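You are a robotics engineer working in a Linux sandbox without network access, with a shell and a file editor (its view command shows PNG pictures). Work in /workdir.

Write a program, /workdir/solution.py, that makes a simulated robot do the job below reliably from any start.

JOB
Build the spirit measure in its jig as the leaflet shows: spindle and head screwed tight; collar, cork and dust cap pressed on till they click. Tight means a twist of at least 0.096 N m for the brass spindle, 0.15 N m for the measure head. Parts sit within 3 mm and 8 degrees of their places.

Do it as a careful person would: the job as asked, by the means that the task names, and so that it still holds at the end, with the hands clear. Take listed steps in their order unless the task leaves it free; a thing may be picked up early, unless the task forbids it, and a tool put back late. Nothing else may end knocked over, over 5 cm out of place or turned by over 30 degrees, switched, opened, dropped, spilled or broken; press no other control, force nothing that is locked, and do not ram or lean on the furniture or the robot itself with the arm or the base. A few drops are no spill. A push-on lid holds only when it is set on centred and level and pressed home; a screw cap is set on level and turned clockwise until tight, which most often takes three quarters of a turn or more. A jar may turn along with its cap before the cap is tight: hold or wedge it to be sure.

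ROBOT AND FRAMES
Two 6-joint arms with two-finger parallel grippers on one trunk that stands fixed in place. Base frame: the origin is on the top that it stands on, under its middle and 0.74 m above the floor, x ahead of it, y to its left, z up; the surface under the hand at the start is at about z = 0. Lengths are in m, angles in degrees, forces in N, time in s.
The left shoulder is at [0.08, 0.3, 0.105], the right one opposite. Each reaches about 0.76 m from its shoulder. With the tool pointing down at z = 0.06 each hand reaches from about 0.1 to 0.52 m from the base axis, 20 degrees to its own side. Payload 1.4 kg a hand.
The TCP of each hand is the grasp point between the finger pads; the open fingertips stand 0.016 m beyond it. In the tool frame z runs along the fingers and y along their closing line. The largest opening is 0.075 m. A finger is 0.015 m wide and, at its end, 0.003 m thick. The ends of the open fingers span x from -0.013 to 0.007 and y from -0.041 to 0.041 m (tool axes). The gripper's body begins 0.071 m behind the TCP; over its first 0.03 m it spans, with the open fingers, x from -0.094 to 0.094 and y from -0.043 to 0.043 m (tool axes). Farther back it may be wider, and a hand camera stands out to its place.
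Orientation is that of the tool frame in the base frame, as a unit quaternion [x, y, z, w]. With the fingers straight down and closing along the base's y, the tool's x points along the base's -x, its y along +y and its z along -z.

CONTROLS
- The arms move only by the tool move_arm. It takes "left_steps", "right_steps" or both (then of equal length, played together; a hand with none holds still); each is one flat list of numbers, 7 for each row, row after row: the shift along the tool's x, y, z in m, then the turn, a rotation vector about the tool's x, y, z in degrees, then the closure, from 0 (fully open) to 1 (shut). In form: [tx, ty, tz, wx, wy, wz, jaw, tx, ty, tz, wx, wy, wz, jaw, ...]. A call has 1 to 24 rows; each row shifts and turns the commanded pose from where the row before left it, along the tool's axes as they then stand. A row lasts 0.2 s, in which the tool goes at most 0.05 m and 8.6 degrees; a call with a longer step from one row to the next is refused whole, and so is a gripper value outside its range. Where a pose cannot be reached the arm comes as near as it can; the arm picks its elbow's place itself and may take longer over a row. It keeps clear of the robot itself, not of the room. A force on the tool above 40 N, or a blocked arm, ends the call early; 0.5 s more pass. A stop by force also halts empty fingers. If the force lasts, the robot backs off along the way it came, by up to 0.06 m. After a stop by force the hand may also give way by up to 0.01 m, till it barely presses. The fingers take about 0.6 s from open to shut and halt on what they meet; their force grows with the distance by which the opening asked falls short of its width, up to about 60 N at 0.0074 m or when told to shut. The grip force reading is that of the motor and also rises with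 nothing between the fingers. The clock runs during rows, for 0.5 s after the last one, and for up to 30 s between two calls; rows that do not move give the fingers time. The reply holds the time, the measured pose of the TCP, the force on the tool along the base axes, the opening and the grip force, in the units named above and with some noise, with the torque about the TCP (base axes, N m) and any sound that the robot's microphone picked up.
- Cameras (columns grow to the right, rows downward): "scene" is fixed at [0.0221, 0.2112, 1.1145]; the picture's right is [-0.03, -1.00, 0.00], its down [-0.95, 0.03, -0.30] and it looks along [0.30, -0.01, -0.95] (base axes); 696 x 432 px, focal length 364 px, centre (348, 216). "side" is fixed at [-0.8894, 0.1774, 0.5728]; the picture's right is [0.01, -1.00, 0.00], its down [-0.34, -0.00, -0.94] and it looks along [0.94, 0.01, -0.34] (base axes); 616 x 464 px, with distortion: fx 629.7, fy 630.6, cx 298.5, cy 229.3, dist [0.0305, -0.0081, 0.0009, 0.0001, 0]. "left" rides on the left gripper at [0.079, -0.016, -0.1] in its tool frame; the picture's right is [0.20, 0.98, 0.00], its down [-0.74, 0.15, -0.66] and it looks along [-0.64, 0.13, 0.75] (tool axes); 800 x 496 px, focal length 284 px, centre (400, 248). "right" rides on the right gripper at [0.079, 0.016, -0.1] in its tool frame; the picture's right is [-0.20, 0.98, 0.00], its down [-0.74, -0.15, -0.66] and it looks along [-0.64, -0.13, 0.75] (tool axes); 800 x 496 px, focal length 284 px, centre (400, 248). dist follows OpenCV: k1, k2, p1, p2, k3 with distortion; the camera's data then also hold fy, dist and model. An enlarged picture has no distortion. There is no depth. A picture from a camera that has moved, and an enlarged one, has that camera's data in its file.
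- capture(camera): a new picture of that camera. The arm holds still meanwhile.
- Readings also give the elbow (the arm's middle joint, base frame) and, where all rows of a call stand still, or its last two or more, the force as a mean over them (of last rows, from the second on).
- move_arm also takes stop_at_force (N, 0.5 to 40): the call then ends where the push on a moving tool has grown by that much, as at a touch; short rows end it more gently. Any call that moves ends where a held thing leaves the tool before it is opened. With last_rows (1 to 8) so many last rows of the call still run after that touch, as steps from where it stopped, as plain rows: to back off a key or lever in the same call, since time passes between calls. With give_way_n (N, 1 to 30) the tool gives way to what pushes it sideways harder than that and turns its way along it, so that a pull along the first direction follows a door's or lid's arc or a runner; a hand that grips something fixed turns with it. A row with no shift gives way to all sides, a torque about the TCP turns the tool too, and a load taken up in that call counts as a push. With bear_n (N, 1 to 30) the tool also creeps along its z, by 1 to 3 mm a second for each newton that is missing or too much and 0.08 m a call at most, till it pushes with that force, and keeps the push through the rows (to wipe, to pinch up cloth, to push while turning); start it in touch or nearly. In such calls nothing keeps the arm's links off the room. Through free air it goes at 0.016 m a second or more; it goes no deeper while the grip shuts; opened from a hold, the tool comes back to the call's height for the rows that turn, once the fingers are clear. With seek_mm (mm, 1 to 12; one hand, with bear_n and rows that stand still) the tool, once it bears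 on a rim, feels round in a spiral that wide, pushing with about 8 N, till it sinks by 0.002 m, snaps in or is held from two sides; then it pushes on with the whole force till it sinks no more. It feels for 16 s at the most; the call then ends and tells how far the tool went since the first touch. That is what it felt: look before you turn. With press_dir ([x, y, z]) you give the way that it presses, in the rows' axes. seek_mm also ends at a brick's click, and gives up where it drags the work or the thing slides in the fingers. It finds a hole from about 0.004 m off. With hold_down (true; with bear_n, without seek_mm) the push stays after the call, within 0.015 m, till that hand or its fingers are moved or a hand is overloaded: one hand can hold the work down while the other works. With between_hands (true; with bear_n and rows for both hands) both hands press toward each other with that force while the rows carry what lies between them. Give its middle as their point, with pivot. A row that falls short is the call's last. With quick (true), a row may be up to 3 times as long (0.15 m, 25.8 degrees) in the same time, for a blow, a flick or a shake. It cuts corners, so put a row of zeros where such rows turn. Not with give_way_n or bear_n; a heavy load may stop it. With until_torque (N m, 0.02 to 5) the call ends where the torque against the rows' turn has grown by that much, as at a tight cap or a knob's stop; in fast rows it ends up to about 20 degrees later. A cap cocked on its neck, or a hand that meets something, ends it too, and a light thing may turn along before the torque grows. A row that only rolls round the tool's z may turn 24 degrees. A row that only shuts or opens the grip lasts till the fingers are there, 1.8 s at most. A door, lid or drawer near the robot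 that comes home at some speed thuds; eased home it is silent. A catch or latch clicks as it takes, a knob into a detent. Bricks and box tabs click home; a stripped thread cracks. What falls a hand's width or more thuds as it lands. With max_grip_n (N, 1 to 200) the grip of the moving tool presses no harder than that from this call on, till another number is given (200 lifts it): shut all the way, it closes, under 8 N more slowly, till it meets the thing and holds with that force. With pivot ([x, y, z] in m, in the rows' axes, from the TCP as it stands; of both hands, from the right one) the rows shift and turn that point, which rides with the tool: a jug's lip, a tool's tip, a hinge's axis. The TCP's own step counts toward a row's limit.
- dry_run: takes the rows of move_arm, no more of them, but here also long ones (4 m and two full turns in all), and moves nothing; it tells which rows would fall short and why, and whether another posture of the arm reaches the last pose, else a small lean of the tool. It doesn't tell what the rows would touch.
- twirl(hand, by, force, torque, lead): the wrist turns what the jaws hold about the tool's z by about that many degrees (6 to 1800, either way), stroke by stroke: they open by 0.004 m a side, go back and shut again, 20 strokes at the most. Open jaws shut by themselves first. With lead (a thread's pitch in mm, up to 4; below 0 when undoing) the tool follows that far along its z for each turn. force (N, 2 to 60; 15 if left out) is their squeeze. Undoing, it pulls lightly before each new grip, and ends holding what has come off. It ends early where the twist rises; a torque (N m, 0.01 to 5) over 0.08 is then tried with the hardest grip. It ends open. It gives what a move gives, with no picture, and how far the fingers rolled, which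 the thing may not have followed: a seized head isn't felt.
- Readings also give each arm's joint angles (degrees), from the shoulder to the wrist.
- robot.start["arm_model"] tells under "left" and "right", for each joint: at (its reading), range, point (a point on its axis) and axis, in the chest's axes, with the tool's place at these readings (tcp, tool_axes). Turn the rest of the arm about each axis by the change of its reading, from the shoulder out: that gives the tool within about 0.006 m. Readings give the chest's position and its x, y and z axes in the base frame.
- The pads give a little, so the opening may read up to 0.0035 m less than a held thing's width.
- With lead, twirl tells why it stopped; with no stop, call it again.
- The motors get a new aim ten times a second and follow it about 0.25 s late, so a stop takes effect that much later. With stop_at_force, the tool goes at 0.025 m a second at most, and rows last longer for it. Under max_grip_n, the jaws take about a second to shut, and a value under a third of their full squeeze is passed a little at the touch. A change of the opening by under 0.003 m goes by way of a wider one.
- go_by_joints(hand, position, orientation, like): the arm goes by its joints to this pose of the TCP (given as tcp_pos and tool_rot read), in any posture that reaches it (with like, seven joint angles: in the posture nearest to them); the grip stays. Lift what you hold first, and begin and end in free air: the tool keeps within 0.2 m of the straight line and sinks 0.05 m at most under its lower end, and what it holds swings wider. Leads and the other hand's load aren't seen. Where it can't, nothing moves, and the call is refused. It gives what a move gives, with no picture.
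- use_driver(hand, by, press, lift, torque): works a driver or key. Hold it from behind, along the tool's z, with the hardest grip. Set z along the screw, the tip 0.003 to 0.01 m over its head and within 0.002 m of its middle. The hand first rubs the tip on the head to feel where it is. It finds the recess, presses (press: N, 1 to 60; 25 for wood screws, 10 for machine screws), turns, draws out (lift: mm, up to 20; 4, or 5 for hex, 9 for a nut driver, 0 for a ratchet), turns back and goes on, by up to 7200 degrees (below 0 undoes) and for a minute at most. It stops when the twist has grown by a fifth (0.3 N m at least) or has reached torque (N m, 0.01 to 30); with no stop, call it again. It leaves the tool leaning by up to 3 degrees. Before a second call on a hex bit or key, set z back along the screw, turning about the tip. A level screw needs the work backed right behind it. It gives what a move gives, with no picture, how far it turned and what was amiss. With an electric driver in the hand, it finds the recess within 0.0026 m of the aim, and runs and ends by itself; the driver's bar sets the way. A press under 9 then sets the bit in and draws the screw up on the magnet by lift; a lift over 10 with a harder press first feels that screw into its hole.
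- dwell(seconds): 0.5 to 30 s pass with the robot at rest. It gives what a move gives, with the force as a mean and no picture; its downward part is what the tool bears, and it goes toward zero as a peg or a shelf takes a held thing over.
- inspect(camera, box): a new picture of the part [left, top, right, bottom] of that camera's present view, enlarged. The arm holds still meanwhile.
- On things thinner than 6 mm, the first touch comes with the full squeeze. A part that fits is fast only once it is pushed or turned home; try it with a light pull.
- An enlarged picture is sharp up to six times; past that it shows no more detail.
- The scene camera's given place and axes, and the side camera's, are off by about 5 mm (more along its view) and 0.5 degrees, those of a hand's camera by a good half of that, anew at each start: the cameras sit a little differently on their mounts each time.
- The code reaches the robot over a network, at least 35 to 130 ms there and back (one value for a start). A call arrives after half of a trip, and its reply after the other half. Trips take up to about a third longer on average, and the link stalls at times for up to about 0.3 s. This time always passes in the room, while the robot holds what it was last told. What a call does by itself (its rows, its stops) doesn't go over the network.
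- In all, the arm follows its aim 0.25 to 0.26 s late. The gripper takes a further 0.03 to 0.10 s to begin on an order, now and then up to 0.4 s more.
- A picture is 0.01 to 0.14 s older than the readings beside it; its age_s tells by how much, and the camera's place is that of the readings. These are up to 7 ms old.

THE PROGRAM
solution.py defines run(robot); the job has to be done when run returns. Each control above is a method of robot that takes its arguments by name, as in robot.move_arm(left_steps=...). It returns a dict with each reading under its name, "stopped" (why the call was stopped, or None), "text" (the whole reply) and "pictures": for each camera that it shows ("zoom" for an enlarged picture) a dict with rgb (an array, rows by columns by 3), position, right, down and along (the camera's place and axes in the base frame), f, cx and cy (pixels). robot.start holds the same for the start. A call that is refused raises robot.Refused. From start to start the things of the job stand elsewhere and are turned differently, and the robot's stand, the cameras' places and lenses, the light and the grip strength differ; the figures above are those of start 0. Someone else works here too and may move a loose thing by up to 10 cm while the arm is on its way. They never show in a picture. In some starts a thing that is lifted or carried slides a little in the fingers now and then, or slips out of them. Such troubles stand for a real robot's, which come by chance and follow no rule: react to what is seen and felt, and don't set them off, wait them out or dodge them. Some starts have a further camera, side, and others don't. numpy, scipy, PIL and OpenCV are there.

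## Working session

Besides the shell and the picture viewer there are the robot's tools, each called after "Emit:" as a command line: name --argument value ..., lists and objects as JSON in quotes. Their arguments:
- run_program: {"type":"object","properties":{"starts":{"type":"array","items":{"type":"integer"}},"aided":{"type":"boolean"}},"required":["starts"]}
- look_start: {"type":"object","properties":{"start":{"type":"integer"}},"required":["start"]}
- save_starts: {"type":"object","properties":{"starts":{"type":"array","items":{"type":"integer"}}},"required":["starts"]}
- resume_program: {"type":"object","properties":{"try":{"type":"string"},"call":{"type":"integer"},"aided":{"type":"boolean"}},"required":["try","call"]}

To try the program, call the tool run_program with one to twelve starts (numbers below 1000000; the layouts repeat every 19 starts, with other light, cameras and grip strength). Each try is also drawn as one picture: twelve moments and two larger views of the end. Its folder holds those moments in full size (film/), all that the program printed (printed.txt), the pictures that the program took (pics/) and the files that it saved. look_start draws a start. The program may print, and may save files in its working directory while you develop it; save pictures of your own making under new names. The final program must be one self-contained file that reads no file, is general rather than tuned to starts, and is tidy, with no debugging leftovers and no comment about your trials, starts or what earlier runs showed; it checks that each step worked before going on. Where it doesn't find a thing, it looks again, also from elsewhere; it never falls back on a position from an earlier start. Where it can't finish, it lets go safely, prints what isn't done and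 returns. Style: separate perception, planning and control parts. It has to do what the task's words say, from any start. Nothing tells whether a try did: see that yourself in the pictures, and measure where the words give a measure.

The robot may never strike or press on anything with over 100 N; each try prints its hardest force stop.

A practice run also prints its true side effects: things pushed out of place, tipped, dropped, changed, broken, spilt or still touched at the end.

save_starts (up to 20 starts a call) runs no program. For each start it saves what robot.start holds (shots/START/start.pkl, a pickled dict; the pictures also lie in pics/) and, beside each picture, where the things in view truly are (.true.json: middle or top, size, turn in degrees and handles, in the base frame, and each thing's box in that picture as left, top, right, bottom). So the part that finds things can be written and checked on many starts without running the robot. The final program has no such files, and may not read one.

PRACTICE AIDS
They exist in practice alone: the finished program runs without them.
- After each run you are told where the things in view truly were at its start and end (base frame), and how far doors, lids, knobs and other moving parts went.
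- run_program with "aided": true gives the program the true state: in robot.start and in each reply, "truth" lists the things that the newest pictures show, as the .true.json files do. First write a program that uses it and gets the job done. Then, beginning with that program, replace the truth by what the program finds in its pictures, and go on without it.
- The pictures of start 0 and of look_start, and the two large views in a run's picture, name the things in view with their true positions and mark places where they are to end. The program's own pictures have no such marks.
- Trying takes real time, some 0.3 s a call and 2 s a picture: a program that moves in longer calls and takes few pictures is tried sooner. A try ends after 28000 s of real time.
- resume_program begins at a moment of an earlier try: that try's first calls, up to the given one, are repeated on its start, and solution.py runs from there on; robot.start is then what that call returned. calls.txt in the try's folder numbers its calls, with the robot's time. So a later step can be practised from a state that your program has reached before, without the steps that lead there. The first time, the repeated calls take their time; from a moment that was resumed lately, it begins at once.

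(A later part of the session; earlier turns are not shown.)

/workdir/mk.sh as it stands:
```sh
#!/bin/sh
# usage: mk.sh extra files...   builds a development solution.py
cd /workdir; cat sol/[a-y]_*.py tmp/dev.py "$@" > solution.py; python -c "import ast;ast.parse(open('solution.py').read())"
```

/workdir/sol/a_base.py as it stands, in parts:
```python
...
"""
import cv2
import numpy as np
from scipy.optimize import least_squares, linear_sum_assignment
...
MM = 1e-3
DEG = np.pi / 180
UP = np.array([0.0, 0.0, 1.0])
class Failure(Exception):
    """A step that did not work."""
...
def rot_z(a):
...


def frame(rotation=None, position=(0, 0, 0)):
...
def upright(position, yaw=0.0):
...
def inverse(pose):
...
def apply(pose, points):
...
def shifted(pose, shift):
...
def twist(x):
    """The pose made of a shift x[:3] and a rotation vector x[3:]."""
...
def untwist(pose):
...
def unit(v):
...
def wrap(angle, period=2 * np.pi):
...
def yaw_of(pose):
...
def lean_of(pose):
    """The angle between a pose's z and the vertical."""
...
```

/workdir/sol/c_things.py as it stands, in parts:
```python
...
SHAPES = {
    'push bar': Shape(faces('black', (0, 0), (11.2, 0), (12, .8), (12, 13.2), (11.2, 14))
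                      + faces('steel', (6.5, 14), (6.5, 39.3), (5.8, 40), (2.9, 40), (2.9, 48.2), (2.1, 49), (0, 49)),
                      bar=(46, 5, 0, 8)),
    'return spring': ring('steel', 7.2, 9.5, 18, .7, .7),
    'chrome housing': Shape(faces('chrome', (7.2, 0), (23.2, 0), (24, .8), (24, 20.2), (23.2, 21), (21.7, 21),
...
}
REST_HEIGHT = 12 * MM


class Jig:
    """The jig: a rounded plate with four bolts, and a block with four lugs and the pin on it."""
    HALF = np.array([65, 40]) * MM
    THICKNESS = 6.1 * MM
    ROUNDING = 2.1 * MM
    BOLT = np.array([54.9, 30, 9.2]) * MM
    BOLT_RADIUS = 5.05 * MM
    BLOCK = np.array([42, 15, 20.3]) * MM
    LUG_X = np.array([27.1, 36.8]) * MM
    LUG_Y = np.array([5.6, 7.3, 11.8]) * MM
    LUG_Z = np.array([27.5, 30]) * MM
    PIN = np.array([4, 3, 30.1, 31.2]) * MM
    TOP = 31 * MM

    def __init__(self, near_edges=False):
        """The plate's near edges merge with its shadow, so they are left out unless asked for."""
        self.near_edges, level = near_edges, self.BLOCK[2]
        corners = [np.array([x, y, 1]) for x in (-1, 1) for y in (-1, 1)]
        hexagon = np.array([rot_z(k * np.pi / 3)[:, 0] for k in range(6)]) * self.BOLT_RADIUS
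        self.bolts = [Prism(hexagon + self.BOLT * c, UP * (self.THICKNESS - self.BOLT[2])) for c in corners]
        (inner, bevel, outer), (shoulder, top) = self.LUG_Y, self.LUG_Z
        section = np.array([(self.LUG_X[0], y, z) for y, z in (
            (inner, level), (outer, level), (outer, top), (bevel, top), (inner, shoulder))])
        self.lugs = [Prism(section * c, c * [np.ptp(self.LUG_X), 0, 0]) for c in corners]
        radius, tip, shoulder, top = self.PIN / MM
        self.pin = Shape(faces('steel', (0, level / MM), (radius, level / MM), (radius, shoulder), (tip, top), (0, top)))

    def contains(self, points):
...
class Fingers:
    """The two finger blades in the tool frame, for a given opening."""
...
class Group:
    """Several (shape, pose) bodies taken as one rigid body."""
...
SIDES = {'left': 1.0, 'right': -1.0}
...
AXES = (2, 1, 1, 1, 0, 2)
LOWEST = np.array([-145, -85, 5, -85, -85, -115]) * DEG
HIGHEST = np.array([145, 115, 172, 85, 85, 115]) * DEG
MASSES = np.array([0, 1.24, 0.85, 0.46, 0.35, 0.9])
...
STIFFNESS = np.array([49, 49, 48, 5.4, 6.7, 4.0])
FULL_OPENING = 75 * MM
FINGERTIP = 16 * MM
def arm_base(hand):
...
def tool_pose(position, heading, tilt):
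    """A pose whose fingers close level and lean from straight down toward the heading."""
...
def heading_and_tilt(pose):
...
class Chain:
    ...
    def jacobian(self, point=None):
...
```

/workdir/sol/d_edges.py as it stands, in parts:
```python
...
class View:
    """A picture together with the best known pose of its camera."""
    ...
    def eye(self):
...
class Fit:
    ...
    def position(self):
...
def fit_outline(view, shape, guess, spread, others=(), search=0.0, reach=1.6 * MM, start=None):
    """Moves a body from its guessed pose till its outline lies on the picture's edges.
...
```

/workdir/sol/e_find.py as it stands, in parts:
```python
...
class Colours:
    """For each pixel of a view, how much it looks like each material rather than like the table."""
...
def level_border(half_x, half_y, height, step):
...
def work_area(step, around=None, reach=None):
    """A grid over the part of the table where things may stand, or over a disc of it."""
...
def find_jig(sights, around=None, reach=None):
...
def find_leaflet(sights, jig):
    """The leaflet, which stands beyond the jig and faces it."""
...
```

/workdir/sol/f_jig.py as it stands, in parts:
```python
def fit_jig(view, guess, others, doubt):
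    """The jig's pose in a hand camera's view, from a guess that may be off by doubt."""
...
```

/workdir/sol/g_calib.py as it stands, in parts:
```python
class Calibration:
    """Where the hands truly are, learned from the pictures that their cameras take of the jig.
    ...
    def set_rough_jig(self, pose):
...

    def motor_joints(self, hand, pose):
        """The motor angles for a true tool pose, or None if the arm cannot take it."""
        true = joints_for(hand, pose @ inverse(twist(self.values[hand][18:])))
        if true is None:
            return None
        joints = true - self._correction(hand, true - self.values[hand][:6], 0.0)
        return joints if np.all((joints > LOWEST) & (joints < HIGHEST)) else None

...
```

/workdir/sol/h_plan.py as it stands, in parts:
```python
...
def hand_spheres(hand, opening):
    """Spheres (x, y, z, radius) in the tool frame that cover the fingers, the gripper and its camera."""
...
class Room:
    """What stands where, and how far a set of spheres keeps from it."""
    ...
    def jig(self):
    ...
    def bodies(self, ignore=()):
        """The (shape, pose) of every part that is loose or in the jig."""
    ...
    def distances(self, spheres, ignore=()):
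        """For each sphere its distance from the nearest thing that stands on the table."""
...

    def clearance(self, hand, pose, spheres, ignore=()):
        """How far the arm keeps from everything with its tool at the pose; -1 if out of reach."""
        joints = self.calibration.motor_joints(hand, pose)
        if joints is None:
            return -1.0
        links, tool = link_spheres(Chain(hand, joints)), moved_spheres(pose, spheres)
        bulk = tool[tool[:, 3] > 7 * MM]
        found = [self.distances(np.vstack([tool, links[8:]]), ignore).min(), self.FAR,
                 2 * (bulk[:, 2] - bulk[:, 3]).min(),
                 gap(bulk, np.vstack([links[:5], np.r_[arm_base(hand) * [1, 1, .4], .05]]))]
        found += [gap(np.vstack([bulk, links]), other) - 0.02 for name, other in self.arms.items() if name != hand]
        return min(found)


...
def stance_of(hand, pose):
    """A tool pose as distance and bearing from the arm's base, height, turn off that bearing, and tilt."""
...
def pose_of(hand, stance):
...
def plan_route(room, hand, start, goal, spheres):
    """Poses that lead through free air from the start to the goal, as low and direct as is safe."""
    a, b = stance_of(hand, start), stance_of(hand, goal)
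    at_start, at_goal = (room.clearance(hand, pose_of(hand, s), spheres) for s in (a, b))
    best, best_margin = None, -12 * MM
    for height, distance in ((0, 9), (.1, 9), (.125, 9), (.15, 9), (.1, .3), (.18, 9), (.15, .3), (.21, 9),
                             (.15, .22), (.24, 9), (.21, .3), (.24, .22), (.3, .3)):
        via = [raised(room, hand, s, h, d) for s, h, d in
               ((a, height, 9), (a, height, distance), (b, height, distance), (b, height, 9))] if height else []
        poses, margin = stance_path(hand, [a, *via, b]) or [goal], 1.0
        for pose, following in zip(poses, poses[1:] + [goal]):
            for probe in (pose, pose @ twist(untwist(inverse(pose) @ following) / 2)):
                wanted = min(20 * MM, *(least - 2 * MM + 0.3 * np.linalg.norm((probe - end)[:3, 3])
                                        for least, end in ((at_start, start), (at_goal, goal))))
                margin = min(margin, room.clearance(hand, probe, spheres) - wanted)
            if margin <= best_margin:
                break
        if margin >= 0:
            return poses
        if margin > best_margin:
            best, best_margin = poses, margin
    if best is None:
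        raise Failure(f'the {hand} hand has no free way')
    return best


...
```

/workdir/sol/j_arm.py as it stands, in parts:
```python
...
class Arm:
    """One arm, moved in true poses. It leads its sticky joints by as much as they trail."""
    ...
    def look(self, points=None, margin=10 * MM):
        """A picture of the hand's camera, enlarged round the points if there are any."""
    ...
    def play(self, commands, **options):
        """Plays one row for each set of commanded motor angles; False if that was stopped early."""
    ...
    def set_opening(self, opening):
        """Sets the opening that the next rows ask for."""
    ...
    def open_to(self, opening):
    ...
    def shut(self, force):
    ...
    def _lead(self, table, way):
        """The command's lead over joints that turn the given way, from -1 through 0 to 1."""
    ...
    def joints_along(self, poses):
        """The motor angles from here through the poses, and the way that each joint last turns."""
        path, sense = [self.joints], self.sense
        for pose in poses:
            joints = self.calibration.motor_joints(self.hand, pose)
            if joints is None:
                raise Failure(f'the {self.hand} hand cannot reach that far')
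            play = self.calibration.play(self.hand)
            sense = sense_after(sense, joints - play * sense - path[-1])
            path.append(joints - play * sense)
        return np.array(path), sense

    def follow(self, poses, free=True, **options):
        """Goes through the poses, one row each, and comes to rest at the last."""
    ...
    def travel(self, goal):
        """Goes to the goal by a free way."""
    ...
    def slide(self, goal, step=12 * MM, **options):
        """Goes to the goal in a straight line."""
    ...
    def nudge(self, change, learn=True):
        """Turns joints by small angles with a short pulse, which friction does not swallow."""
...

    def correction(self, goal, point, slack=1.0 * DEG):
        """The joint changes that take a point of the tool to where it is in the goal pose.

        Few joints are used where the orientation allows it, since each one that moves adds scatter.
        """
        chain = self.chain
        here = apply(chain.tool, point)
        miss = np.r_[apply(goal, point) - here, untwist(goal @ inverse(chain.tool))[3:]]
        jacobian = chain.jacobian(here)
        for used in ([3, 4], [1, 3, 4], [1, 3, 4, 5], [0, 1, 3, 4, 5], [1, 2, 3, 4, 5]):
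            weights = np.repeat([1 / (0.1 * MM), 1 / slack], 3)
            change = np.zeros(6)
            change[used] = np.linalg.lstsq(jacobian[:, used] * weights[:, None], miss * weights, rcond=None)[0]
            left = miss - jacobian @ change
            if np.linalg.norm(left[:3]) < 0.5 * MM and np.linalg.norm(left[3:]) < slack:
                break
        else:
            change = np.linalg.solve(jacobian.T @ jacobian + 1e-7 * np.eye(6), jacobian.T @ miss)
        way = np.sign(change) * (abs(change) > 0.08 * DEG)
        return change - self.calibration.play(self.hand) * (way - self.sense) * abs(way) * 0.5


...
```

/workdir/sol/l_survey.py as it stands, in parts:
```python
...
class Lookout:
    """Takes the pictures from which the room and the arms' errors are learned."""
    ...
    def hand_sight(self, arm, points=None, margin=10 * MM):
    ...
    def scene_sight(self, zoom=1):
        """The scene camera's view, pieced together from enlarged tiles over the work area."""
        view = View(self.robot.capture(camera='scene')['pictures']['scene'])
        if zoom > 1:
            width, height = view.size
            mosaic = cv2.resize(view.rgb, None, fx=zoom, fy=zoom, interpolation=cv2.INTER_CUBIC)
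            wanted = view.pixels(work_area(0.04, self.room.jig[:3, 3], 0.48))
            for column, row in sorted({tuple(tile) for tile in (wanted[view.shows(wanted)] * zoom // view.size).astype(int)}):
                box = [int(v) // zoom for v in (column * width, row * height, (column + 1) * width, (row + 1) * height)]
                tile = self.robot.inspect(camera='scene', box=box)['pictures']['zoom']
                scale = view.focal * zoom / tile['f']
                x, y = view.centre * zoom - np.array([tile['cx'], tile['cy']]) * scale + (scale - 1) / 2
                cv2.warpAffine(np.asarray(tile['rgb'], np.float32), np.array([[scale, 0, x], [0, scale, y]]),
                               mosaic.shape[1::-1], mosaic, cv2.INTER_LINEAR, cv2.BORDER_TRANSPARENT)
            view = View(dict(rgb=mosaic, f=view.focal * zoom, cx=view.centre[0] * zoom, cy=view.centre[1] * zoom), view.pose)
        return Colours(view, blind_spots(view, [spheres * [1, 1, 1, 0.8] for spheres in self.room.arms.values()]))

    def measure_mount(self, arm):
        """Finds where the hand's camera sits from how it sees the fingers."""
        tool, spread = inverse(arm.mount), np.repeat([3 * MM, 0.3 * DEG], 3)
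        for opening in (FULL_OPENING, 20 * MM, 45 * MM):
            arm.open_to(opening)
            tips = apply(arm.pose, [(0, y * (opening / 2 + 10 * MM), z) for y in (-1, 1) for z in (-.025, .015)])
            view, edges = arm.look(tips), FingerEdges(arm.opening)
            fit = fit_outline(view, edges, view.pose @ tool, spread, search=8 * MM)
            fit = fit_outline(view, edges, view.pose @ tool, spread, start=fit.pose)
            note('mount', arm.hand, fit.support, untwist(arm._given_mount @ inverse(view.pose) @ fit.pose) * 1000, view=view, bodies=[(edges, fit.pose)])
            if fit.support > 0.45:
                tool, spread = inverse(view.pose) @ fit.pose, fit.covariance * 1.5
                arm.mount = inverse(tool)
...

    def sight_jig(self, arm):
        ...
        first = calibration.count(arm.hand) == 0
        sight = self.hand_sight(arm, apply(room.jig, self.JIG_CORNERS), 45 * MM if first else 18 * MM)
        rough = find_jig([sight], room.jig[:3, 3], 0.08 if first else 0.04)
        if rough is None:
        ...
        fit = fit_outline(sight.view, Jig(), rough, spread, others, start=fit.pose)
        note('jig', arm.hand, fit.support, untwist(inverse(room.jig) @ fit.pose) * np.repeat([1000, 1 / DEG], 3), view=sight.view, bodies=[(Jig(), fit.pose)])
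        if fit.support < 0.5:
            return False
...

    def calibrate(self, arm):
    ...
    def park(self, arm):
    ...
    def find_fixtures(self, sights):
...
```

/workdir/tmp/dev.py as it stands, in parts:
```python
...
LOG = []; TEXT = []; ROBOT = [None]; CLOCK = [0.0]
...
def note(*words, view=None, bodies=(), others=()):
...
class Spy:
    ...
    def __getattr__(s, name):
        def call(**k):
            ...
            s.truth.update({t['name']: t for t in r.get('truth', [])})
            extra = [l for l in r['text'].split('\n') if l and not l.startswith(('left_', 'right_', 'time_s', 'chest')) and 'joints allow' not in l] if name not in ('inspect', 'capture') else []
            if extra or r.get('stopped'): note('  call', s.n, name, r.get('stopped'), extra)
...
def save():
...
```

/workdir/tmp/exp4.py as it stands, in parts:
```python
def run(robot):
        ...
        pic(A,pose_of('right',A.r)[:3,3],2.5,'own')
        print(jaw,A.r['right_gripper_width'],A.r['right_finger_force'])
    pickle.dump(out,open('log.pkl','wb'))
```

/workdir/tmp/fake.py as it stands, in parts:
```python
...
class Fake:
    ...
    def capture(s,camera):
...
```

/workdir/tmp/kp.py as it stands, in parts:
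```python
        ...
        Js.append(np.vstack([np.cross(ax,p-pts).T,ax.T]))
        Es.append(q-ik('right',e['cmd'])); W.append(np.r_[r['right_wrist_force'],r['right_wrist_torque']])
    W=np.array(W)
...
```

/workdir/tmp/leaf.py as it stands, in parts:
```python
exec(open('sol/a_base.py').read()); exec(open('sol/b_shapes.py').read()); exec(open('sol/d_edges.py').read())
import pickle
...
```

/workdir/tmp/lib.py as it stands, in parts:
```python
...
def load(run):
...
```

```bash
cd /workdir && python - <<'E'
def sub(path,*pairs):
    s=open(path).read()
    for a,b in pairs:
        assert a in s,(path,a); s=s.replace(a,b)
    open(path,'w').write(s)
sub('sol/c_things.py',("THICKNESS = 6.1 * MM","THICKNESS = 6 * MM"),("ROUNDING = 2.1","ROUNDING = 1.9"),("[54.9, 30, 9.2]","[55.1, 30.05, 9.1]"),("BOLT_RADIUS = 5.05","BOLT_RADIUS = 5.1"),
 ("[42, 15, 20.3]","[42, 15, 20.25]"),("[27.1, 36.8]","[27.15, 36.85]"),("[5.6, 7.3, 11.8]","[5.6, 7.3, 11.85]"),("[4, 3, 30.1, 31.2]","[4, 2.8, 30.1, 31.25]"),
 ("LOWEST = np.array([-145, -85, 5, -85, -85, -115])","LOWEST = np.array([-143, -83, 26, -84, -84, -113])"),("HIGHEST = np.array([145, 115, 172, 85, 85, 115])","HIGHEST = np.array([143, 113, 170, 84, 84, 113])"),
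 ("REST_HEIGHT = 12 * MM\n",'''REST_HEIGHT = 12 * MM


@dataclass(frozen=True)
class Step:
    """How one part goes into the jig. Heights are those of its foot over the table, in mm."""
    action: str
    guide: str       # the part whose axis it follows
    entry: float     # where it first meets a close fit
    seat: float
    width: float     # between the fingers
    grip: float      # the fingertips' height over its foot
    tilts: tuple     # of the tool, in degrees, best first
    twist: float = 0.0


STEPS = {
    'push bar': Step('set', 'jig', 31.3, 20, 13, 18, (10, 0, 20, 30)),
    'return spring': Step('set', 'push bar', 60, 34, 19, 4, (10, 0, 20, 30)),
    'chrome housing': Step('set', 'push bar', 60, 52, 48, 5, (10, 0, 20, 30)),
    'brass spindle': Step('screw', 'push bar', 69, 60, 12, 22, (0,), 0.096),
    'red seal': Step('let in', 'chrome housing', 73, 59.5, 40, 1.2, (10, 20, 0)),
    'sight tube': Step('set', 'chrome housing', 73, 64.5, 40, 14, (10, 0, 20, 30)),
    'green seal': Step('set', 'brass spindle', 104, 98.5, 40, 0.8, (10, 20, 0)),
    'measure head': Step('screw', 'brass spindle', 113, 104, 44, 2.5, (0,), 0.15),
    'copper collar': Step('press', 'measure head', 128, 116, 38, 2.5, (12, 18, 24, 30)),
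    'tapered cork': Step('press', 'measure head', 156, 128, 23.3, 5, (12, 18, 24, 30)),
    'dust cap': Step('press', 'measure head', 166, 156, 16, 2.5, (12, 18, 24, 30)),
}
'''))
sub('sol/a_base.py',("import cv2\n","from dataclasses import dataclass\n\nimport cv2\n"))
sub('sol/g_calib.py',("def motor_joints(self, hand, pose):","def motor_joints(self, hand, pose, slack=0.0):"),("(joints > LOWEST) & (joints < HIGHEST)","(joints > LOWEST - slack) & (joints < HIGHEST + slack)"))
sub('sol/h_plan.py',("def clearance(self, hand, pose, spheres, ignore=()):","def clearance(self, hand, pose, spheres, ignore=(), slack=0.0):"),
 ("joints = self.calibration.motor_joints(hand, pose)\n        if joints is None:\n            return -1.0","joints = self.calibration.motor_joints(hand, pose, slack)\n        if joints is None:\n            return -1.0"),
 ("(room.clearance(hand, pose_of(hand, s), spheres) for s in (a, b))","(room.clearance(hand, pose_of(hand, s), spheres, slack=np.pi) for s in (a, b))"),
 ("room.clearance(hand, probe, spheres) - wanted)","room.clearance(hand, probe, spheres, slack=3.5 * DEG) - max(wanted, -0.03))"))
sub('sol/j_arm.py',("joints = self.calibration.motor_joints(self.hand, pose)\n","joints = self.calibration.motor_joints(self.hand, pose, 7 * DEG)\n"))
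sub('sol/l_survey.py',("interpolation=cv2.INTER_CUBIC)","interpolation=cv2.INTER_LINEAR)"))
s=open('sol/l_survey.py').read()
a=s.index("        sight = self.hand_sight(arm, apply(room.jig, self.JIG"); b=s.index("        note('jig'")
s=s[:a]+'''        doubt = 50 * MM if first else 25 * MM
        view = arm.look(apply(room.jig, self.JIG_CORNERS), doubt * 0.8)
        fit = fit_jig(view, room.jig, [arm.fingers, *room.bodies()], doubt)
'''+s[b:].replace("view=sight.view","view=view").replace("if fit.support < 0.5:","if fit.support < 0.52:")
open('sol/l_survey.py','w').write(s)
E
cat > sol/i_carry.py <<'E'


def stack_top(room):
    return max([Jig.TOP] + [pose[2, 3] + SHAPES[name].height for name, pose in room.built.items()])


def grasp_pose(name, part, heading, tilt):
    """The tool's pose on a standing part. The more it tilts, the nearer to their corner the pads take it."""
    corner = part[:3, 3] + UP * STEPS[name].grip * MM
    corner -= rot_z(heading)[:, 0] * Fingers.EDGE * max(0.0, 1 - tilt / (45 * DEG))
    return tool_pose(corner, heading, tilt) @ frame(None, (-Fingers.EDGE, 0, -FINGERTIP))


def wide_opening(name):
    """The opening with which the fingers pass a part."""
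    return min(STEPS[name].width * MM + 18 * MM, FULL_OPENING)


@dataclass
class Grasp:
    """A way to take a part from the table or to put it there; retreat leads from it into free air."""
    hand: str
    heading: float
    tilt: float
    pose: np.ndarray
    retreat: np.ndarray
    cost: float

    @property
    def hover(self):
        return shifted(self.pose, self.retreat)


def posture_cost(room, hand, pose):
    """Grows as the wrist turns and as the joints near their ends."""
    joints = room.calibration.motor_joints(hand, pose, np.pi)
    near_end = np.maximum(0, 1 - np.minimum(joints - LOWEST, HIGHEST - joints) / (10 * DEG))
    return 0.5 * (joints[4] ** 2 + joints[5] ** 2) + (near_end ** 2).sum()


def plan_grasp(room, hand, name, part, heading, tilt):
    """The grasp with that heading and tilt, or None if there is no room for it."""
    pose, spheres = grasp_pose(name, part, heading, tilt), hand_spheres(hand, wide_opening(name))
    ignore = (name, 'rest') if part[2, 3] > REST_HEIGHT / 2 else (name,)
    clearance = room.clearance(hand, pose, spheres, ignore)
    if clearance < 3 * MM:
        return None
    rise = max(SHAPES[name].height - STEPS[name].grip * MM + 22 * MM, 50 * MM)
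    for slant in dict.fromkeys((0.0, tilt / 2, tilt)):
        retreat = (UP - rot_z(heading)[:, 0] * np.tan(slant)) * rise
        retreat *= min(1, 0.09 / np.linalg.norm(retreat))
        least = min(room.clearance(hand, shifted(pose, retreat * share), spheres, ignore) for share in (.25, .5, 1))
        if least >= 3 * MM:
            tight = max(0, 1 - min(least, clearance) / (20 * MM))
            cost = posture_cost(room, hand, pose) + 3 * tight ** 2 + slant
            return Grasp(hand, heading, tilt, pose, retreat, cost)
    return None


def grasps(room, hand, name, part, tilt):
    """All grasps of a standing part with that tilt, best first."""
    bearing = stance_of(hand, part)[1]
    found = (plan_grasp(room, hand, name, part, bearing + turn * DEG, tilt) for turn in range(-90, 91, 15))
    return sorted((grasp for grasp in found if grasp), key=lambda grasp: grasp.cost)


def plan_fitting(room, hand, name, held):
    """The cost and the yaw of the best way to bring a part, held so, down the jig's axis; None if none."""
    step, spheres = STEPS[name], hand_spheres(hand, wide_opening(name))
    if SHAPES[name].bar is not None:
        yaws = yaw_of(room.jig) + np.array([0, np.pi])
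    else:
        ahead = stance_of(hand, room.jig)[1] - heading_and_tilt(inverse(held))[0]
        yaws = ahead + np.arange(-60, 61, 20) * DEG
    options = []
    for yaw in yaws:
        poses = [upright(room.jig[:3, 3] + UP * height, yaw) @ inverse(held)
                 for height in (stack_top(room) + 8 * MM, step.seat * MM)]
        clearance = min(room.clearance(hand, pose, spheres, ('jig', name, *room.built)) for pose in poses)
        if clearance > 8 * MM:
            options.append((posture_cost(room, hand, poses[0]) + 3 * max(0, 1 - clearance / 0.025) ** 2, yaw))
    return min(options, default=None)


def plan_direct(room, name, part, hands):
    """The best grasp from which the part can go straight into the jig, or None."""
    options = []
    for hand in hands:
        for rank, tilt in enumerate(np.array(STEPS[name].tilts) * DEG):
            for grasp in grasps(room, hand, name, part, tilt)[:None if SHAPES[name].bar is not None else 1]:
                fitting = plan_fitting(room, hand, name, inverse(grasp.pose) @ part)
                if fitting is not None:
                    far = stance_of(hand, room.jig)[0]
                    options.append((grasp.cost + fitting[0] + 0.4 * rank + 3 * far, grasp))
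    return min(options, key=lambda option: option[0], default=(0, None))[1]


def free_spots(room, name, margin):
    """Places on the table, near the jig and clear of everything, where a part may be put down."""
    spots = work_area(0.03, room.jig[:3, 3], 0.3)
    spots = spots[spots[:, 0] > 0.1]
    spheres = np.c_[spots + UP * 5 * MM, np.full(len(spots), SHAPES[name].extent)]
    return spots[(room.distances(spheres, (name,)) > margin) & room.on_table(spots)]


def plan_relay(room, name, hands):
    """A grasp of a loose part and one for putting it down where it can be taken into the jig."""
    part = room.loose[name]
    takes = []
    for hand in hands:
        for tilt in np.array([10, 0, 20, 30, 40, 50, 58, 65]) * DEG:
            takes += [(grasp.cost + 2 * tilt ** 2, grasp) for grasp in grasps(room, hand, name, part, tilt)[:1]]
    builder = min(hands, key=lambda hand: stance_of(hand, room.jig)[0])
    for _, take in sorted(takes, key=lambda option: option[0]):
        for margin in (45 * MM, 25 * MM):
            spots = free_spots(room, name, margin)
            reaches = np.array([np.linalg.norm((spots - arm_base(hand))[:, :2], axis=1) for hand in (take.hand, builder)])
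            order = np.argsort(abs(reaches[0] - 0.3 - 0.25 * take.tilt) + 2 * abs(reaches[1] - 0.3)
                               + 0.3 * np.linalg.norm(spots - part[:3, 3], axis=1))
            for spot in spots[order[:25]]:
                for put in grasps(room, take.hand, name, upright(spot), take.tilt)[:1]:
                    placed = upright(spot, yaw_of(part) + put.heading - take.heading)
                    if plan_direct(room, name, placed, hands):
                        return take, put
    raise Failure(f'no hand can bring the {name} to the jig')
E
cat > tmp/plan_test.py <<'E'
exec(open('tmp/lib.py').read())
LAY=pickle.load(open('tmp/layouts.pkl','rb'))
print(LAY[0]['push bar'],LAY[0]['seal rest'])
Room.on_table=lambda self,spots:np.ones(len(spots),bool)
def room_of(n):
    st=pickle.load(open(f'shots/{n}/start.pkl','rb')); room=Room(Calibration())
    s=[Colours(View(st['pictures']['scene']))]; jig=find_jig(s)
    if jig is None: return room_of(n+19)
    room.calibration.set_rough_jig(jig); room.leaflet=find_leaflet(s,jig)
    for name,t in LAY[n%19].items():
        if name in SHAPES: room.loose[name]=upright(np.array(t['centre'])-UP*SHAPES[name].height/2,t['yaw']*DEG)
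    t=LAY[n%19].get('seal rest')
    if t: room.rest=upright(np.array(t['centre'])*[1,1,0],t['yaw']*DEG)
    return room
if __name__=='__main__':
  for n in map(int,sys.argv[1:]):
    room=room_of(n); out=[]; t0=time.time()
    for name in STEPS:
        if name in room.loose:
            g=plan_direct(room,name,room.loose[name],list(SIDES))
            if g: out.append('%s%.0f'%(g.hand[0],g.tilt/DEG))
            else:
                try: a,b=plan_relay(room,name,list(SIDES)); out.append('[%s%.0f]'%(a.hand[0],a.tilt/DEG))
                except Failure as e: out.append('FAIL')
        else: out.append('?')
        room.loose.pop(name,None); room.built[name]=frame(None,UP*STEPS[name].seat*MM)
    print(n,'%.2f %.2f'%tuple(stance_of(h,room.jig)[0] for h in SIDES),' '.join(out),'%.0fs'%(time.time()-t0),flush=True)
E
(timeout 550 python tmp/plan_test.py 0 1 2 3 4 5 6 7 8 9 > tmp/o1.txt 2>&1 & timeout 550 python tmp/plan_test.py 10 11 12 13 14 15 16 17 18 > tmp/o2.txt 2>&1; wait); cat tmp/o1.txt tmp/o2.txt
```

```text
{'name': 'push bar', 'centre': [0.258, 0.138, 0.025], 'size': [0.092, 0.024, 0.049], 'yaw': 127.0, 'tilt': 0, 'foot_top_z': [0.0, 0.049]} {'name': 'seal rest', 'centre': [0.634, 0.244, 0.006], 'size': [0.15, 0.06, 0.012], 'yaw': -158.0, 'tilt': 0, 'foot_top_z': [0.0, 0.012], 'box': [305, 269, 372, 350]}
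0 0.36 0.58 l10 [l40] [l50] l0 l20 l10 [l40] FAIL l18 l24 l18 90s
1 0.59 0.32 r10 r10 [r40] r0 r10 r10 r10 [r20] r18 r18 r18 4s
2 0.58 0.36 r10 r30 r0 [r10] r10 r30 r10 FAIL r18 r24 r24 39s
3 0.53 0.29 r10 r10 r10 [l0] r20 r10 [l0] r0 r12 r18 r12 4s
4 0.44 0.36 l10 r10 l10 r0 r10 r10 l20 FAIL r18 r18 [l0] 53s
5 0.56 0.21 r10 r30 r20 r0 r10 r10 r10 r0 r18 [l40] r18 3s
6 0.59 0.37 r10 r10 [l0] r0 r10 r10 r10 FAIL r18 r18 r18 27s
7 0.57 0.37 r10 r10 r10 r0 r10 r10 r10 FAIL r18 r18 r30 39s
8 0.50 0.30 r10 r10 r30 [l0] r20 r10 [l0] r0 r12 r18 r12 4s
9 0.42 0.33 r10 r10 r10 [l0] r10 r10 l10 r0 r18 r18 r18 4s
{'name': 'push bar', 'centre': [0.258, 0.138, 0.025], 'size': [0.092, 0.024, 0.049], 'yaw': 127.0, 'tilt': 0, 'foot_top_z': [0.0, 0.049]} {'name': 'seal rest', 'centre': [0.634, 0.244, 0.006], 'size': [0.15, 0.06, 0.012], 'yaw': -158.0, 'tilt': 0, 'foot_top_z': [0.0, 0.012], 'box': [305, 269, 372, 350]}
10 0.53 0.30 r10 r30 r30 r0 r10 r10 r20 r0 r18 r18 r18 3s
11 0.36 0.57 l20 l10 l30 l0 l10 l10 l10 FAIL l18 l18 l18 54s
12 0.58 0.38 r10 r10 r10 r0 r10 r10 [l0] FAIL r18 r18 r18 49s
13 0.51 0.30 r10 r10 l20 r0 r10 r10 r20 r0 r18 r18 r12 3s
14 0.37 0.57 l10 l20 l10 [l50] l20 l10 [l40] FAIL l18 l18 l18 48s
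15 0.48 0.49 r20 l20 l20 FAIL l20 l20 l20 FAIL [r50] l30 [l40] 74s
16 0.26 0.61 l10 l10 l10 l0 l10 l10 l10 l0 l12 l18 l12 3s
17 0.35 0.58 l10 l30 [l50] l0 l10 l10 l20 FAIL l18 l30 l18 98s
18 0.33 0.48 l10 l20 l10 [r0] l10 l10 l10 [r0] l18 l18 l18 4s
```

```bash
cd /workdir && python - <<'E'
def sub(path,*pairs):
    s=open(path).read()
    for a,b in pairs:
        assert a in s,(path,a); s=s.replace(a,b)
    open(path,'w').write(s)
sub('sol/c_things.py',("22, (0,), 0.096","22, (5, 12, 20, 28), 0.096"),("2.5, (0,), 0.15","2.5, (8, 15, 22, 30), 0.15"))
s=open('sol/i_carry.py').read()
a=s.index("def plan_fitting"); b=s.index("def plan_direct")
s=s[:a]+'''@dataclass
class Fitting:
    """The yaw at which a held part goes down the jig's axis, and how far it can be turned from there."""
    yaw: float
    stroke: float
    cost: float


def plan_fitting(room, hand, name, held):
    """The best way to bring a part that is held so into the jig, or None."""
    step, spheres = STEPS[name], hand_spheres(hand, wide_opening(name))

    def cost_at(yaw):
        poses = [upright(room.jig[:3, 3] + UP * height, yaw) @ inverse(held)
                 for height in (stack_top(room) + 8 * MM, step.seat * MM)]
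        clearance = min(room.clearance(hand, pose, spheres, ('jig', name, *room.built)) for pose in poses)
        if clearance < 8 * MM:
            return np.inf
        return posture_cost(room, hand, poses[0]) + 3 * max(0, 1 - clearance / (25 * MM)) ** 2

    ahead = stance_of(hand, room.jig)[1] - heading_and_tilt(inverse(held))[0]
    if step.action == 'screw':
        yaws = ahead + np.arange(-75, 76, 15) * DEG
        costs = [cost_at(yaw) for yaw in yaws]
        options = [Fitting(yaws[j], yaws[j] - yaws[i], max(costs[i:j + 1]) / 4 + 3 / (yaws[j] - yaws[i]) - 1.3)
                   for i in range(len(yaws)) for j in range(i + 4, len(yaws))]
    elif SHAPES[name].bar is not None:
        options = [Fitting(yaw, 0.0, cost_at(yaw)) for yaw in yaw_of(room.jig) + np.array([0, np.pi])]
    else:
        options = [Fitting(yaw, 0.0, cost_at(yaw)) for yaw in ahead + np.arange(-60, 61, 20) * DEG]
    return min((option for option in options if option.cost < np.inf), key=lambda option: option.cost, default=None)


'''+s[b:].replace("fitting[0] + 0.4","fitting.cost + 0.4")
open('sol/i_carry.py','w').write(s)
sub('sol/j_arm.py',("    def correction(self",'''    def dip(self, point, depth):
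        """Lowers a point of the tool by the shoulder alone, so that the other joints stay stuck."""
        chain, way = self.chain, np.eye(6)[1]
        change = way * depth / -chain.jacobian(apply(chain.tool, point))[2, 1]
        start, lead = self.joints, self._lead(self.drag, way)
        commands = [start + lead + change * share for share in (.35, .7, 1, 1)]
        return self.play([*commands, commands[-1] - way * 0.5 * DEG])

    def lean_on(self, point, force, rows=2):
        """Pushes at a point of the tool with a force, by commanding each joint to bear its share."""
        chain = self.chain
        torques = chain.jacobian(apply(chain.tool, point))[:3].T @ force
        start, goal = self.command, self.joints + self._lead(self.drag, np.eye(6)[1]) + torques / STIFFNESS
        return self.play([start + (goal - start) * (k + 1) / rows for k in range(rows)])

    def correction(self'''))
E
cat >> sol/f_jig.py <<'E'


def spread_in(axes, body, deviations):
    """The covariance, as a twist of the body, of deviations along and about other axes."""
    turn = np.kron(np.eye(2), body[:3, :3].T @ axes[:3, :3])
    return turn @ np.diag(np.square(deviations)) @ turn.T


def best_fit(view, shape, guess, spread, others, search):
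    """The better of a fit that starts at the guess and one that seeks the body around it."""
    near = fit_outline(view, shape, guess, spread, others)
    if near.support > 0.7:
        return near
    sought = fit_outline(view, shape, guess, spread, others, search=search)
    return sought if sought.support > near.support + 0.05 else near


def fit_standing(view, name, guess, others, doubt):
    """The pose of a part that stands on the table or on the rest."""
    spread = [doubt, doubt, 2 * MM, 0.6 * DEG, 0.6 * DEG, 6 * DEG if SHAPES[name].bar is not None else 0.1 * DEG]
    return best_fit(view, SHAPES[name], guess, np.array(spread), others, doubt)


def fit_held(view, name, tool, held, others, doubt=1.0):
    """The pose of a part between the fingers, which centre it and leave it free in their plane."""
    guess = tool @ held
    spread = spread_in(tool, guess, [doubt * MM, 0.3 * MM, doubt * MM, 0.5 * DEG, doubt * 1.5 * DEG, 0.7 * DEG])
    if SHAPES[name].bar is not None:
        spread[5, 5] += (3 * DEG) ** 2
    return best_fit(view, SHAPES[name], guess, spread, others, 4 * doubt * MM)


def centred(held, name):
    """A held part's pose once the fingers have drawn its axis into their middle plane."""
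    axis = unit(held[:3, 2] * [1, 0, 1])
    turn = twist(np.r_[np.zeros(3), np.cross(held[:3, 2], axis)])
    return frame(turn[:3, :3] @ held[:3, :3], held[:3, 3] * [1, 0, 1])
E
cat > sol/m_eyes.py <<'E'


def part_corners(name, pose):
    shape = SHAPES[name]
    return apply(pose, [(x * shape.extent, y * shape.radius, z) for x in (-1, 1) for y in (-1, 1)
                        for z in (0, shape.height)])


class Inspector:
    """Measures single parts, loose, held or built in, with a hand's camera."""

    def __init__(self, room):
        self.room = room

    def locate(self, arm, name, doubt):
        """Corrects a loose part's pose; False if it is not where it was thought to be."""
        guess = self.room.loose[name]
        view = arm.look(part_corners(name, guess), doubt + 4 * MM)
        others = [arm.fingers, *self.room.bodies((name,))]
        fit = fit_standing(view, name, guess, others, doubt)
        note('locate', name, fit.support, (fit.position - guess[:3, 3]) * 1000, 'z', fit.position[2] * 1000, view=view, bodies=[(SHAPES[name], fit.pose)], others=[arm.fingers])
        if fit.support < 0.35:
            return False
        self.room.loose[name] = fit.pose
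        return True

    def check_hold(self, arm, name, doubt=1.0, view=None):
        """Corrects the pose of the part in the hand; False if it was not made out."""
        shape, held = arm.load
        view = view or arm.look(part_corners(name, arm.pose @ held), 6 * doubt * MM)
        fit = fit_held(view, name, arm.pose, held, [arm.fingers], doubt)
        new = inverse(arm.pose) @ fit.pose
        note('held', name, fit.support, new[:3, 3] * 1000, (new - held)[:3, 3] * 1000, new[:2, 2] / DEG, view=view, bodies=[(shape, fit.pose)], others=[arm.fingers])
        if fit.support < 0.35:
            return False
        arm.load = shape, new
        return True

    def stack(self):
        """The jig with all that is in it."""
        return Group([(Jig(), np.eye(4))] + [(SHAPES[name], pose) for name, pose in self.room.built.items()])

    def stack_corners(self):
        top = stack_top(self.room)
        half = Jig.HALF if top < 0.08 else Jig.BLOCK[:2]
        return apply(self.room.jig, np.vstack([level_border(*half, max(top - 0.09, 0), 0.02), UP * top]))

    def sight_axis(self, arm, name, jig):
        """The jig's pose and that of the part which guides the held one, as this hand sees them."""
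        room, guide = self.room, STEPS[name].guide
        shape, held = arm.load
        view = arm.look(np.vstack([self.stack_corners(), part_corners(name, arm.pose @ held)]), 5 * MM)
        self.check_hold(arm, name, 0.6, view)
        others = [arm.fingers, (shape, arm.pose @ arm.load[1])]
        middle = frame(None, UP * max(stack_top(room) - 0.04, 0))
        stack = Group([(self.stack(), inverse(middle))])
        fit = best_fit(view, stack, jig @ middle, np.array([1.5 * MM, 1.5 * MM, 0.8 * MM, .4 * DEG, .4 * DEG, .4 * DEG]), others, 4 * MM)
        jig = fit.pose @ inverse(middle)
        note('stack', fit.support, untwist(inverse(room.jig @ middle) @ fit.pose) * np.repeat([1000, 1 / DEG], 3), view=view, bodies=[(stack, fit.pose)], others=others)
        if guide == 'jig':
            return jig, jig
        others += [(SHAPES[other], jig @ pose) for other, pose in room.built.items() if other != guide]
        fit = fit_outline(view, SHAPES[guide], jig @ room.built[guide], np.array([.4 * MM, .4 * MM, .15 * MM, .4 * DEG, .4 * DEG, .3 * DEG]), others, reach=1.0 * MM)
        note('guide', fit.support, fit.points, untwist(inverse(jig) @ fit.pose) * np.repeat([1000, 1 / DEG], 3))
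        return jig, fit.pose

    def measure_seat(self, arm, name, jig, yaw):
        """The pose, in the jig's frame, of a part that has just been put in, and how well it was seen."""
        room, shape = self.room, SHAPES[name]
        seat = upright(UP * STEPS[name].seat * MM, yaw)
        view = arm.look(np.vstack([self.stack_corners(), part_corners(name, room.jig @ seat)]), 8 * MM)
        middle = frame(None, UP * max(stack_top(room) - 0.04, 0))
        stack = Group([(self.stack(), inverse(middle))])
        fit = best_fit(view, stack, jig @ middle, np.array([1.5 * MM, 1.5 * MM, 0.8 * MM, .4 * DEG, .4 * DEG, .4 * DEG]), [arm.fingers, (shape, jig @ seat)], 4 * MM)
        jig = fit.pose @ inverse(middle)
        part = best_fit(view, shape, jig @ seat, np.array([.5 * MM, .5 * MM, 3 * MM, 1 * DEG, 1 * DEG, 1 * DEG]), [arm.fingers, (stack, fit.pose)], 6 * MM)
        note('seat', name, fit.support, part.support, untwist(inverse(jig) @ part.pose) * np.repeat([1000, 1 / DEG], 3), view=view, bodies=[(stack, fit.pose), (shape, part.pose)], others=[arm.fingers])
        return inverse(jig) @ part.pose, part.support
E
cat > sol/n_hands.py <<'E'


class Handler:
    """Takes parts from the table and puts them down."""
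    GRIP = 20

    def __init__(self, room, inspector):
        self.room, self.inspector = room, inspector

    def take(self, arm, name, grasp):
        room = self.room
        arm.set_opening(wide_opening(name))
        arm.travel(grasp.hover)
        if not self.inspector.locate(arm, name, 12 * MM):
            raise Failure(f'the {name} is not where it was seen')
        self.inspector.locate(arm, name, 2 * MM)
        for attempt in range(5):
            goal = grasp_pose(name, room.loose[name], grasp.heading, grasp.tilt)
            tip = UP * FINGERTIP
            miss = rot_z(-grasp.heading) @ (apply(goal, tip) - apply(arm.pose, tip))
            note('reach', miss * 1000, arm.reading[arm.hand + '_wrist_force'])
            if np.all(abs(miss) < np.array([1.5, 1.5, 0.7 if STEPS[name].grip < 3 else 1.5]) * MM):
                break
            if np.linalg.norm(miss) > 5 * MM:
                arm.slide(goal)
                self.inspector.locate(arm, name, 2 * MM)
            else:
                arm.nudge(arm.correction(goal, tip, 2 * DEG))
        held = centred(inverse(arm.pose) @ room.loose[name], name)
        arm.shut(self.GRIP)
        note('shut', name, arm.opening * 1000, arm.reading[arm.hand + '_finger_force'])
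        if not -4.5 * MM < arm.opening - STEPS[name].width * MM < 2 * MM:
            raise Failure(f'the fingers missed the {name}')
        del room.loose[name]
        arm.load = SHAPES[name], held
        arm.slide(shifted(arm.pose, grasp.retreat))
        self.inspector.check_hold(arm, name)

    def put_down(self, arm, name, grasp, spot):
        held = arm.load[1]
        yaw = grasp.heading - heading_and_tilt(inverse(held))[0]
        goal = upright(spot, yaw) @ inverse(held)
        arm.travel(shifted(goal, grasp.retreat))
        self.inspector.check_hold(arm, name)
        goal = upright(spot, yaw) @ inverse(arm.load[1])
        arm.slide(shifted(goal, UP * 5 * MM))
        foot = arm.load[1][:3, 3]
        for _ in range(5):
            before = apply(arm.pose, foot)[2]
            arm.dip(foot, 4 * MM)
            note('lower', before * 1000, apply(arm.pose, foot)[2] * 1000)
            if before - apply(arm.pose, foot)[2] < 1.5 * MM:
                break
        part = arm.pose @ arm.load[1]
        self.room.loose[name], arm.load = upright(part[:3, 3] * [1, 1, 0], yaw_of(part)), None
        arm.open_to(wide_opening(name))
        arm.slide(shifted(arm.pose, grasp.retreat))


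class Fitter:
    """Puts the part that a hand holds into the jig."""

    def __init__(self, room, inspector, arm, name):
        self.room, self.inspector, self.arm, self.name, self.step = room, inspector, arm, name, STEPS[name]
        self.plan = plan_fitting(room, arm.hand, name, arm.load[1])
        if self.plan is None:
            raise Failure(f'the {name} cannot be brought to the jig as it is held')
        self.yaw, self.jig = self.plan.yaw, room.jig
        self.axis = room.jig @ room.built.get(self.step.guide, np.eye(4))
        self.held = arm.load[1]

    @property
    def foot(self):
        return self.held[:3, 3]

    @property
    def height(self):
        """The height of the part's foot in the jig."""
        return apply(inverse(self.jig), apply(self.arm.pose, self.foot))[2]

    def on_axis(self, height, yaw=None):
        """The tool's pose with the part's foot on the axis at that height in the jig."""
        base = apply(inverse(self.jig), self.axis[:3, 3])[2]
        part = self.axis @ upright(UP * (height - base), (self.yaw if yaw is None else yaw) - yaw_of(self.axis))
        return part @ inverse(self.held)

    def look(self):
        self.jig, self.axis = self.inspector.sight_axis(self.arm, self.name, self.jig)
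        self.held = self.arm.load[1]
        if SHAPES[self.name].bar is not None:
            self.yaw += wrap(yaw_of(self.jig) - self.yaw, np.pi)

    def line_up(self, gap, tolerance):
        """Brings the foot to a gap over the entry, on the arc along which the shoulder will lower it."""
        arm = self.arm
        for attempt in range(9):
            if attempt % 3 == 0 or not seen:
                self.look()
            seen = True
            arc = arm.chain.jacobian(apply(arm.pose, self.foot))[:3, 1]
            arc = arc / arc[2] * [1, 1, 0]
            over = self.height - self.step.entry * MM
            wanted = np.clip(over, gap - 1.2 * MM, gap + 1.5 * MM)
            goal = shifted(self.on_axis(self.step.entry * MM + wanted), arc * (wanted + 0.5 * MM))
            miss = apply(goal, self.foot) - apply(arm.pose, self.foot)
            turn = untwist(goal @ inverse(arm.pose))[3:]
            note('line', miss * 1000, turn / DEG, 'over', over * 1000)
            if np.linalg.norm(miss) < tolerance and np.linalg.norm(turn) < 1.8 * DEG:
                return True
            if np.linalg.norm(miss) > 5 * MM or np.linalg.norm(turn) > 4 * DEG:
                arm.slide(goal, 5 * MM)
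                seen = False
            else:
                arm.nudge(arm.correction(goal, self.foot))
        return False

    def bring(self):
        arm, top, entry = self.arm, stack_top(self.room), self.step.entry * MM
        arm.travel(self.on_axis(top + 8 * MM))
        self.look()
        if top > entry + 2 * MM:
            miss = apply(self.on_axis(self.height), self.foot) - apply(arm.pose, self.foot)
            if np.linalg.norm(miss) > 1.2 * MM:
                arm.nudge(arm.correction(self.on_axis(self.height), self.foot))
        arm.slide(self.on_axis(entry + 4.5 * MM), 8 * MM)

    def enter(self):
        for attempt in range(4):
            self.line_up(3.5 * MM, 0.5 * MM)
            self.arm.dip(self.foot, self.height - self.step.entry * MM + 4 * MM)
            self.report('dip')
            if self.height < (self.step.entry - 1.8) * MM or self.step.action in ('screw', 'let in'):
                return
            self.arm.slide(self.on_axis((self.step.entry + 4.5) * MM), 4 * MM)
        raise Failure(f'the {self.name} does not go in')

    def report(self, word):
        arm = self.arm
        local = apply(inverse(self.axis), apply(arm.pose, self.foot))
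        note(word, 'h', self.height * 1000, 'off', local[:2] * 1000, 'lean', lean_of(inverse(self.axis) @ arm.pose @ self.held) / DEG, 'yaw', wrap(yaw_of(arm.pose @ self.held) - self.plan.yaw) / DEG, 'w', arm.opening * 1000, arm.reading[arm.hand + '_wrist_force'], arm.reading[arm.hand + '_wrist_torque'], (arm.command - arm.joints) / DEG)

    def lower(self):
        self.arm.slide(self.on_axis((self.step.seat - 1.5) * MM), 4 * MM, free=False)
        self.report('lower')

    def press(self):
        for force in (3, 6, 10, 14, 18, 23, 28, 33):
            self.arm.lean_on(self.foot, -UP * force)
            self.report('press %d' % force)
            if 'click' in self.arm.heard:
                break
        self.arm.lean_on(self.foot, np.zeros(3))
        self.report('eased')

    def screw(self):
        arm = self.arm
        for stroke in range(8):
            height = self.height
            yaws = self.yaw - np.linspace(0, self.plan.stroke, int(self.plan.stroke / (6 * DEG)) + 1)
            done = arm.follow([self.on_axis(height - 2 * MM, yaw) for yaw in yaws[1:]], free=False, until_torque=1.3 * self.step.twist)
            self.report('stroke')
            if not done:
                break
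            height = self.height
            arm.open_to(self.step.width * MM + 12 * MM)
            arm.follow([self.on_axis(height + 0.5 * MM, yaw) for yaw in yaws[::-1]])
            self.report('back')
            arm.shut(Handler.GRIP)
            self.report('shut')

    def let_go(self):
        arm, room = self.arm, self.room
        yaw = yaw_of(inverse(self.jig) @ arm.pose @ self.held)
        arm.load = None
        arm.open_to(wide_opening(self.name))
        top = max(stack_top(room), self.step.seat * MM + SHAPES[self.name].height)
        arm.slide(shifted(arm.pose, UP * (top + 6 * MM - apply(arm.pose, UP * FINGERTIP)[2])))
        seat, support = self.inspector.measure_seat(arm, self.name, self.jig, yaw)
        room.built[self.name] = seat if support > 0.35 else upright(UP * self.step.seat * MM, yaw)

    def run(self):
        self.bring()
        self.enter()
        if self.step.action in ('set', 'press'):
            self.lower()
        if self.step.action == 'press':
            self.press()
        if self.step.action == 'screw':
            self.screw()
        self.let_go()
E
cat > tmp/run_b.py <<'E'
Room.on_table = lambda self, spots: np.ones(len(spots), bool)
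def truth_line(robot, names):
    robot.capture(camera='scene')
    note('TRUTH', [(n, np.round(np.array(robot.truth[n]['foot_top_z']) * 1000), robot.truth[n]['tilt'], robot.truth[n]['centre'][:2]) for n in names if n in robot.truth])
def run(robot):
    robot = Spy(robot)
    try:
        room = Room(Calibration()); arms = {h: Arm(robot, h, room) for h in SIDES}; look = Lookout(robot, room, arms)
        look.find_fixtures([look.scene_sight()])
        for a in arms.values(): look.park(a)
        s = look.scene_sight(3); note('scene', view=s.view); LOG[-1]['seen'] = s.seen > 0
        look.find_fixtures([s])
        for name, t in robot.truth.items():
            if name in SHAPES: room.loose[name] = upright(np.array(t['centre']) - UP * SHAPES[name].height / 2, t['yaw'] * DEG)
        t = robot.truth['seal rest']; room.rest = upright(np.array(t['centre']) * [1, 1, 0], t['yaw'] * DEG)
        insp = Inspector(room); handler = Handler(room, insp); ready = set(); last = [None]
        def use(hand):
            a = arms[hand]
            if last[0] is not None and last[0] is not a: look.park(last[0])
            last[0] = a
            if hand not in ready:
                look.calibrate(a); ready.add(hand)
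                v = room.calibration.values[a.hand]; note(a.hand, v[:18] / DEG, v[18:21] * 1000, v[21:] / DEG, room.jig[:2, 3] * 1000)
            return a
        for h in sorted(SIDES, key=lambda h: -stance_of(h, room.jig)[0]): use(h)
        for name in list(STEPS)[:UPTO]:
            note('=====', name, 'call', robot.n)
            g = plan_direct(room, name, room.loose[name], list(SIDES))
            if g is None:
                take, put = plan_relay(room, name, list(SIDES)); a = use(take.hand)
                spot = (put.pose @ inverse(take.pose) @ room.loose[name])[:3, 3] * [1, 1, 0]
                note('relay', take.hand, take.tilt / DEG, spot)
                handler.take(a, name, take); handler.put_down(a, name, put, spot)
                g = plan_direct(room, name, room.loose[name], list(SIDES))
            a = use(g.hand); note('grasp', g.hand, g.tilt / DEG, g.heading / DEG)
            handler.take(a, name, g)
            Fitter(room, insp, a, name).run()
            truth_line(robot, [name])
        look.park(last[0])
    finally:
        save()
UPTO = 5
E
sed -i "s/not l.startswith(('left_', 'right_', 'time_s', 'chest')) and 'joints allow' not in l/not l.startswith(('left_', 'right_', 'time_s', 'chest')) and 'joints allow' not in l/" tmp/dev.py; ./mk.sh tmp/run_b.py; python tmp/plan_test.py 2 4 | tail -2
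```

```text
2 0.58 0.36 r10 r30 r0 r12 r10 r30 r10 r8 r18 r24 r24 3s
4 0.44 0.36 l10 r10 l10 r5 r10 r10 l20 r8 r18 r18 [l0] 4s
```

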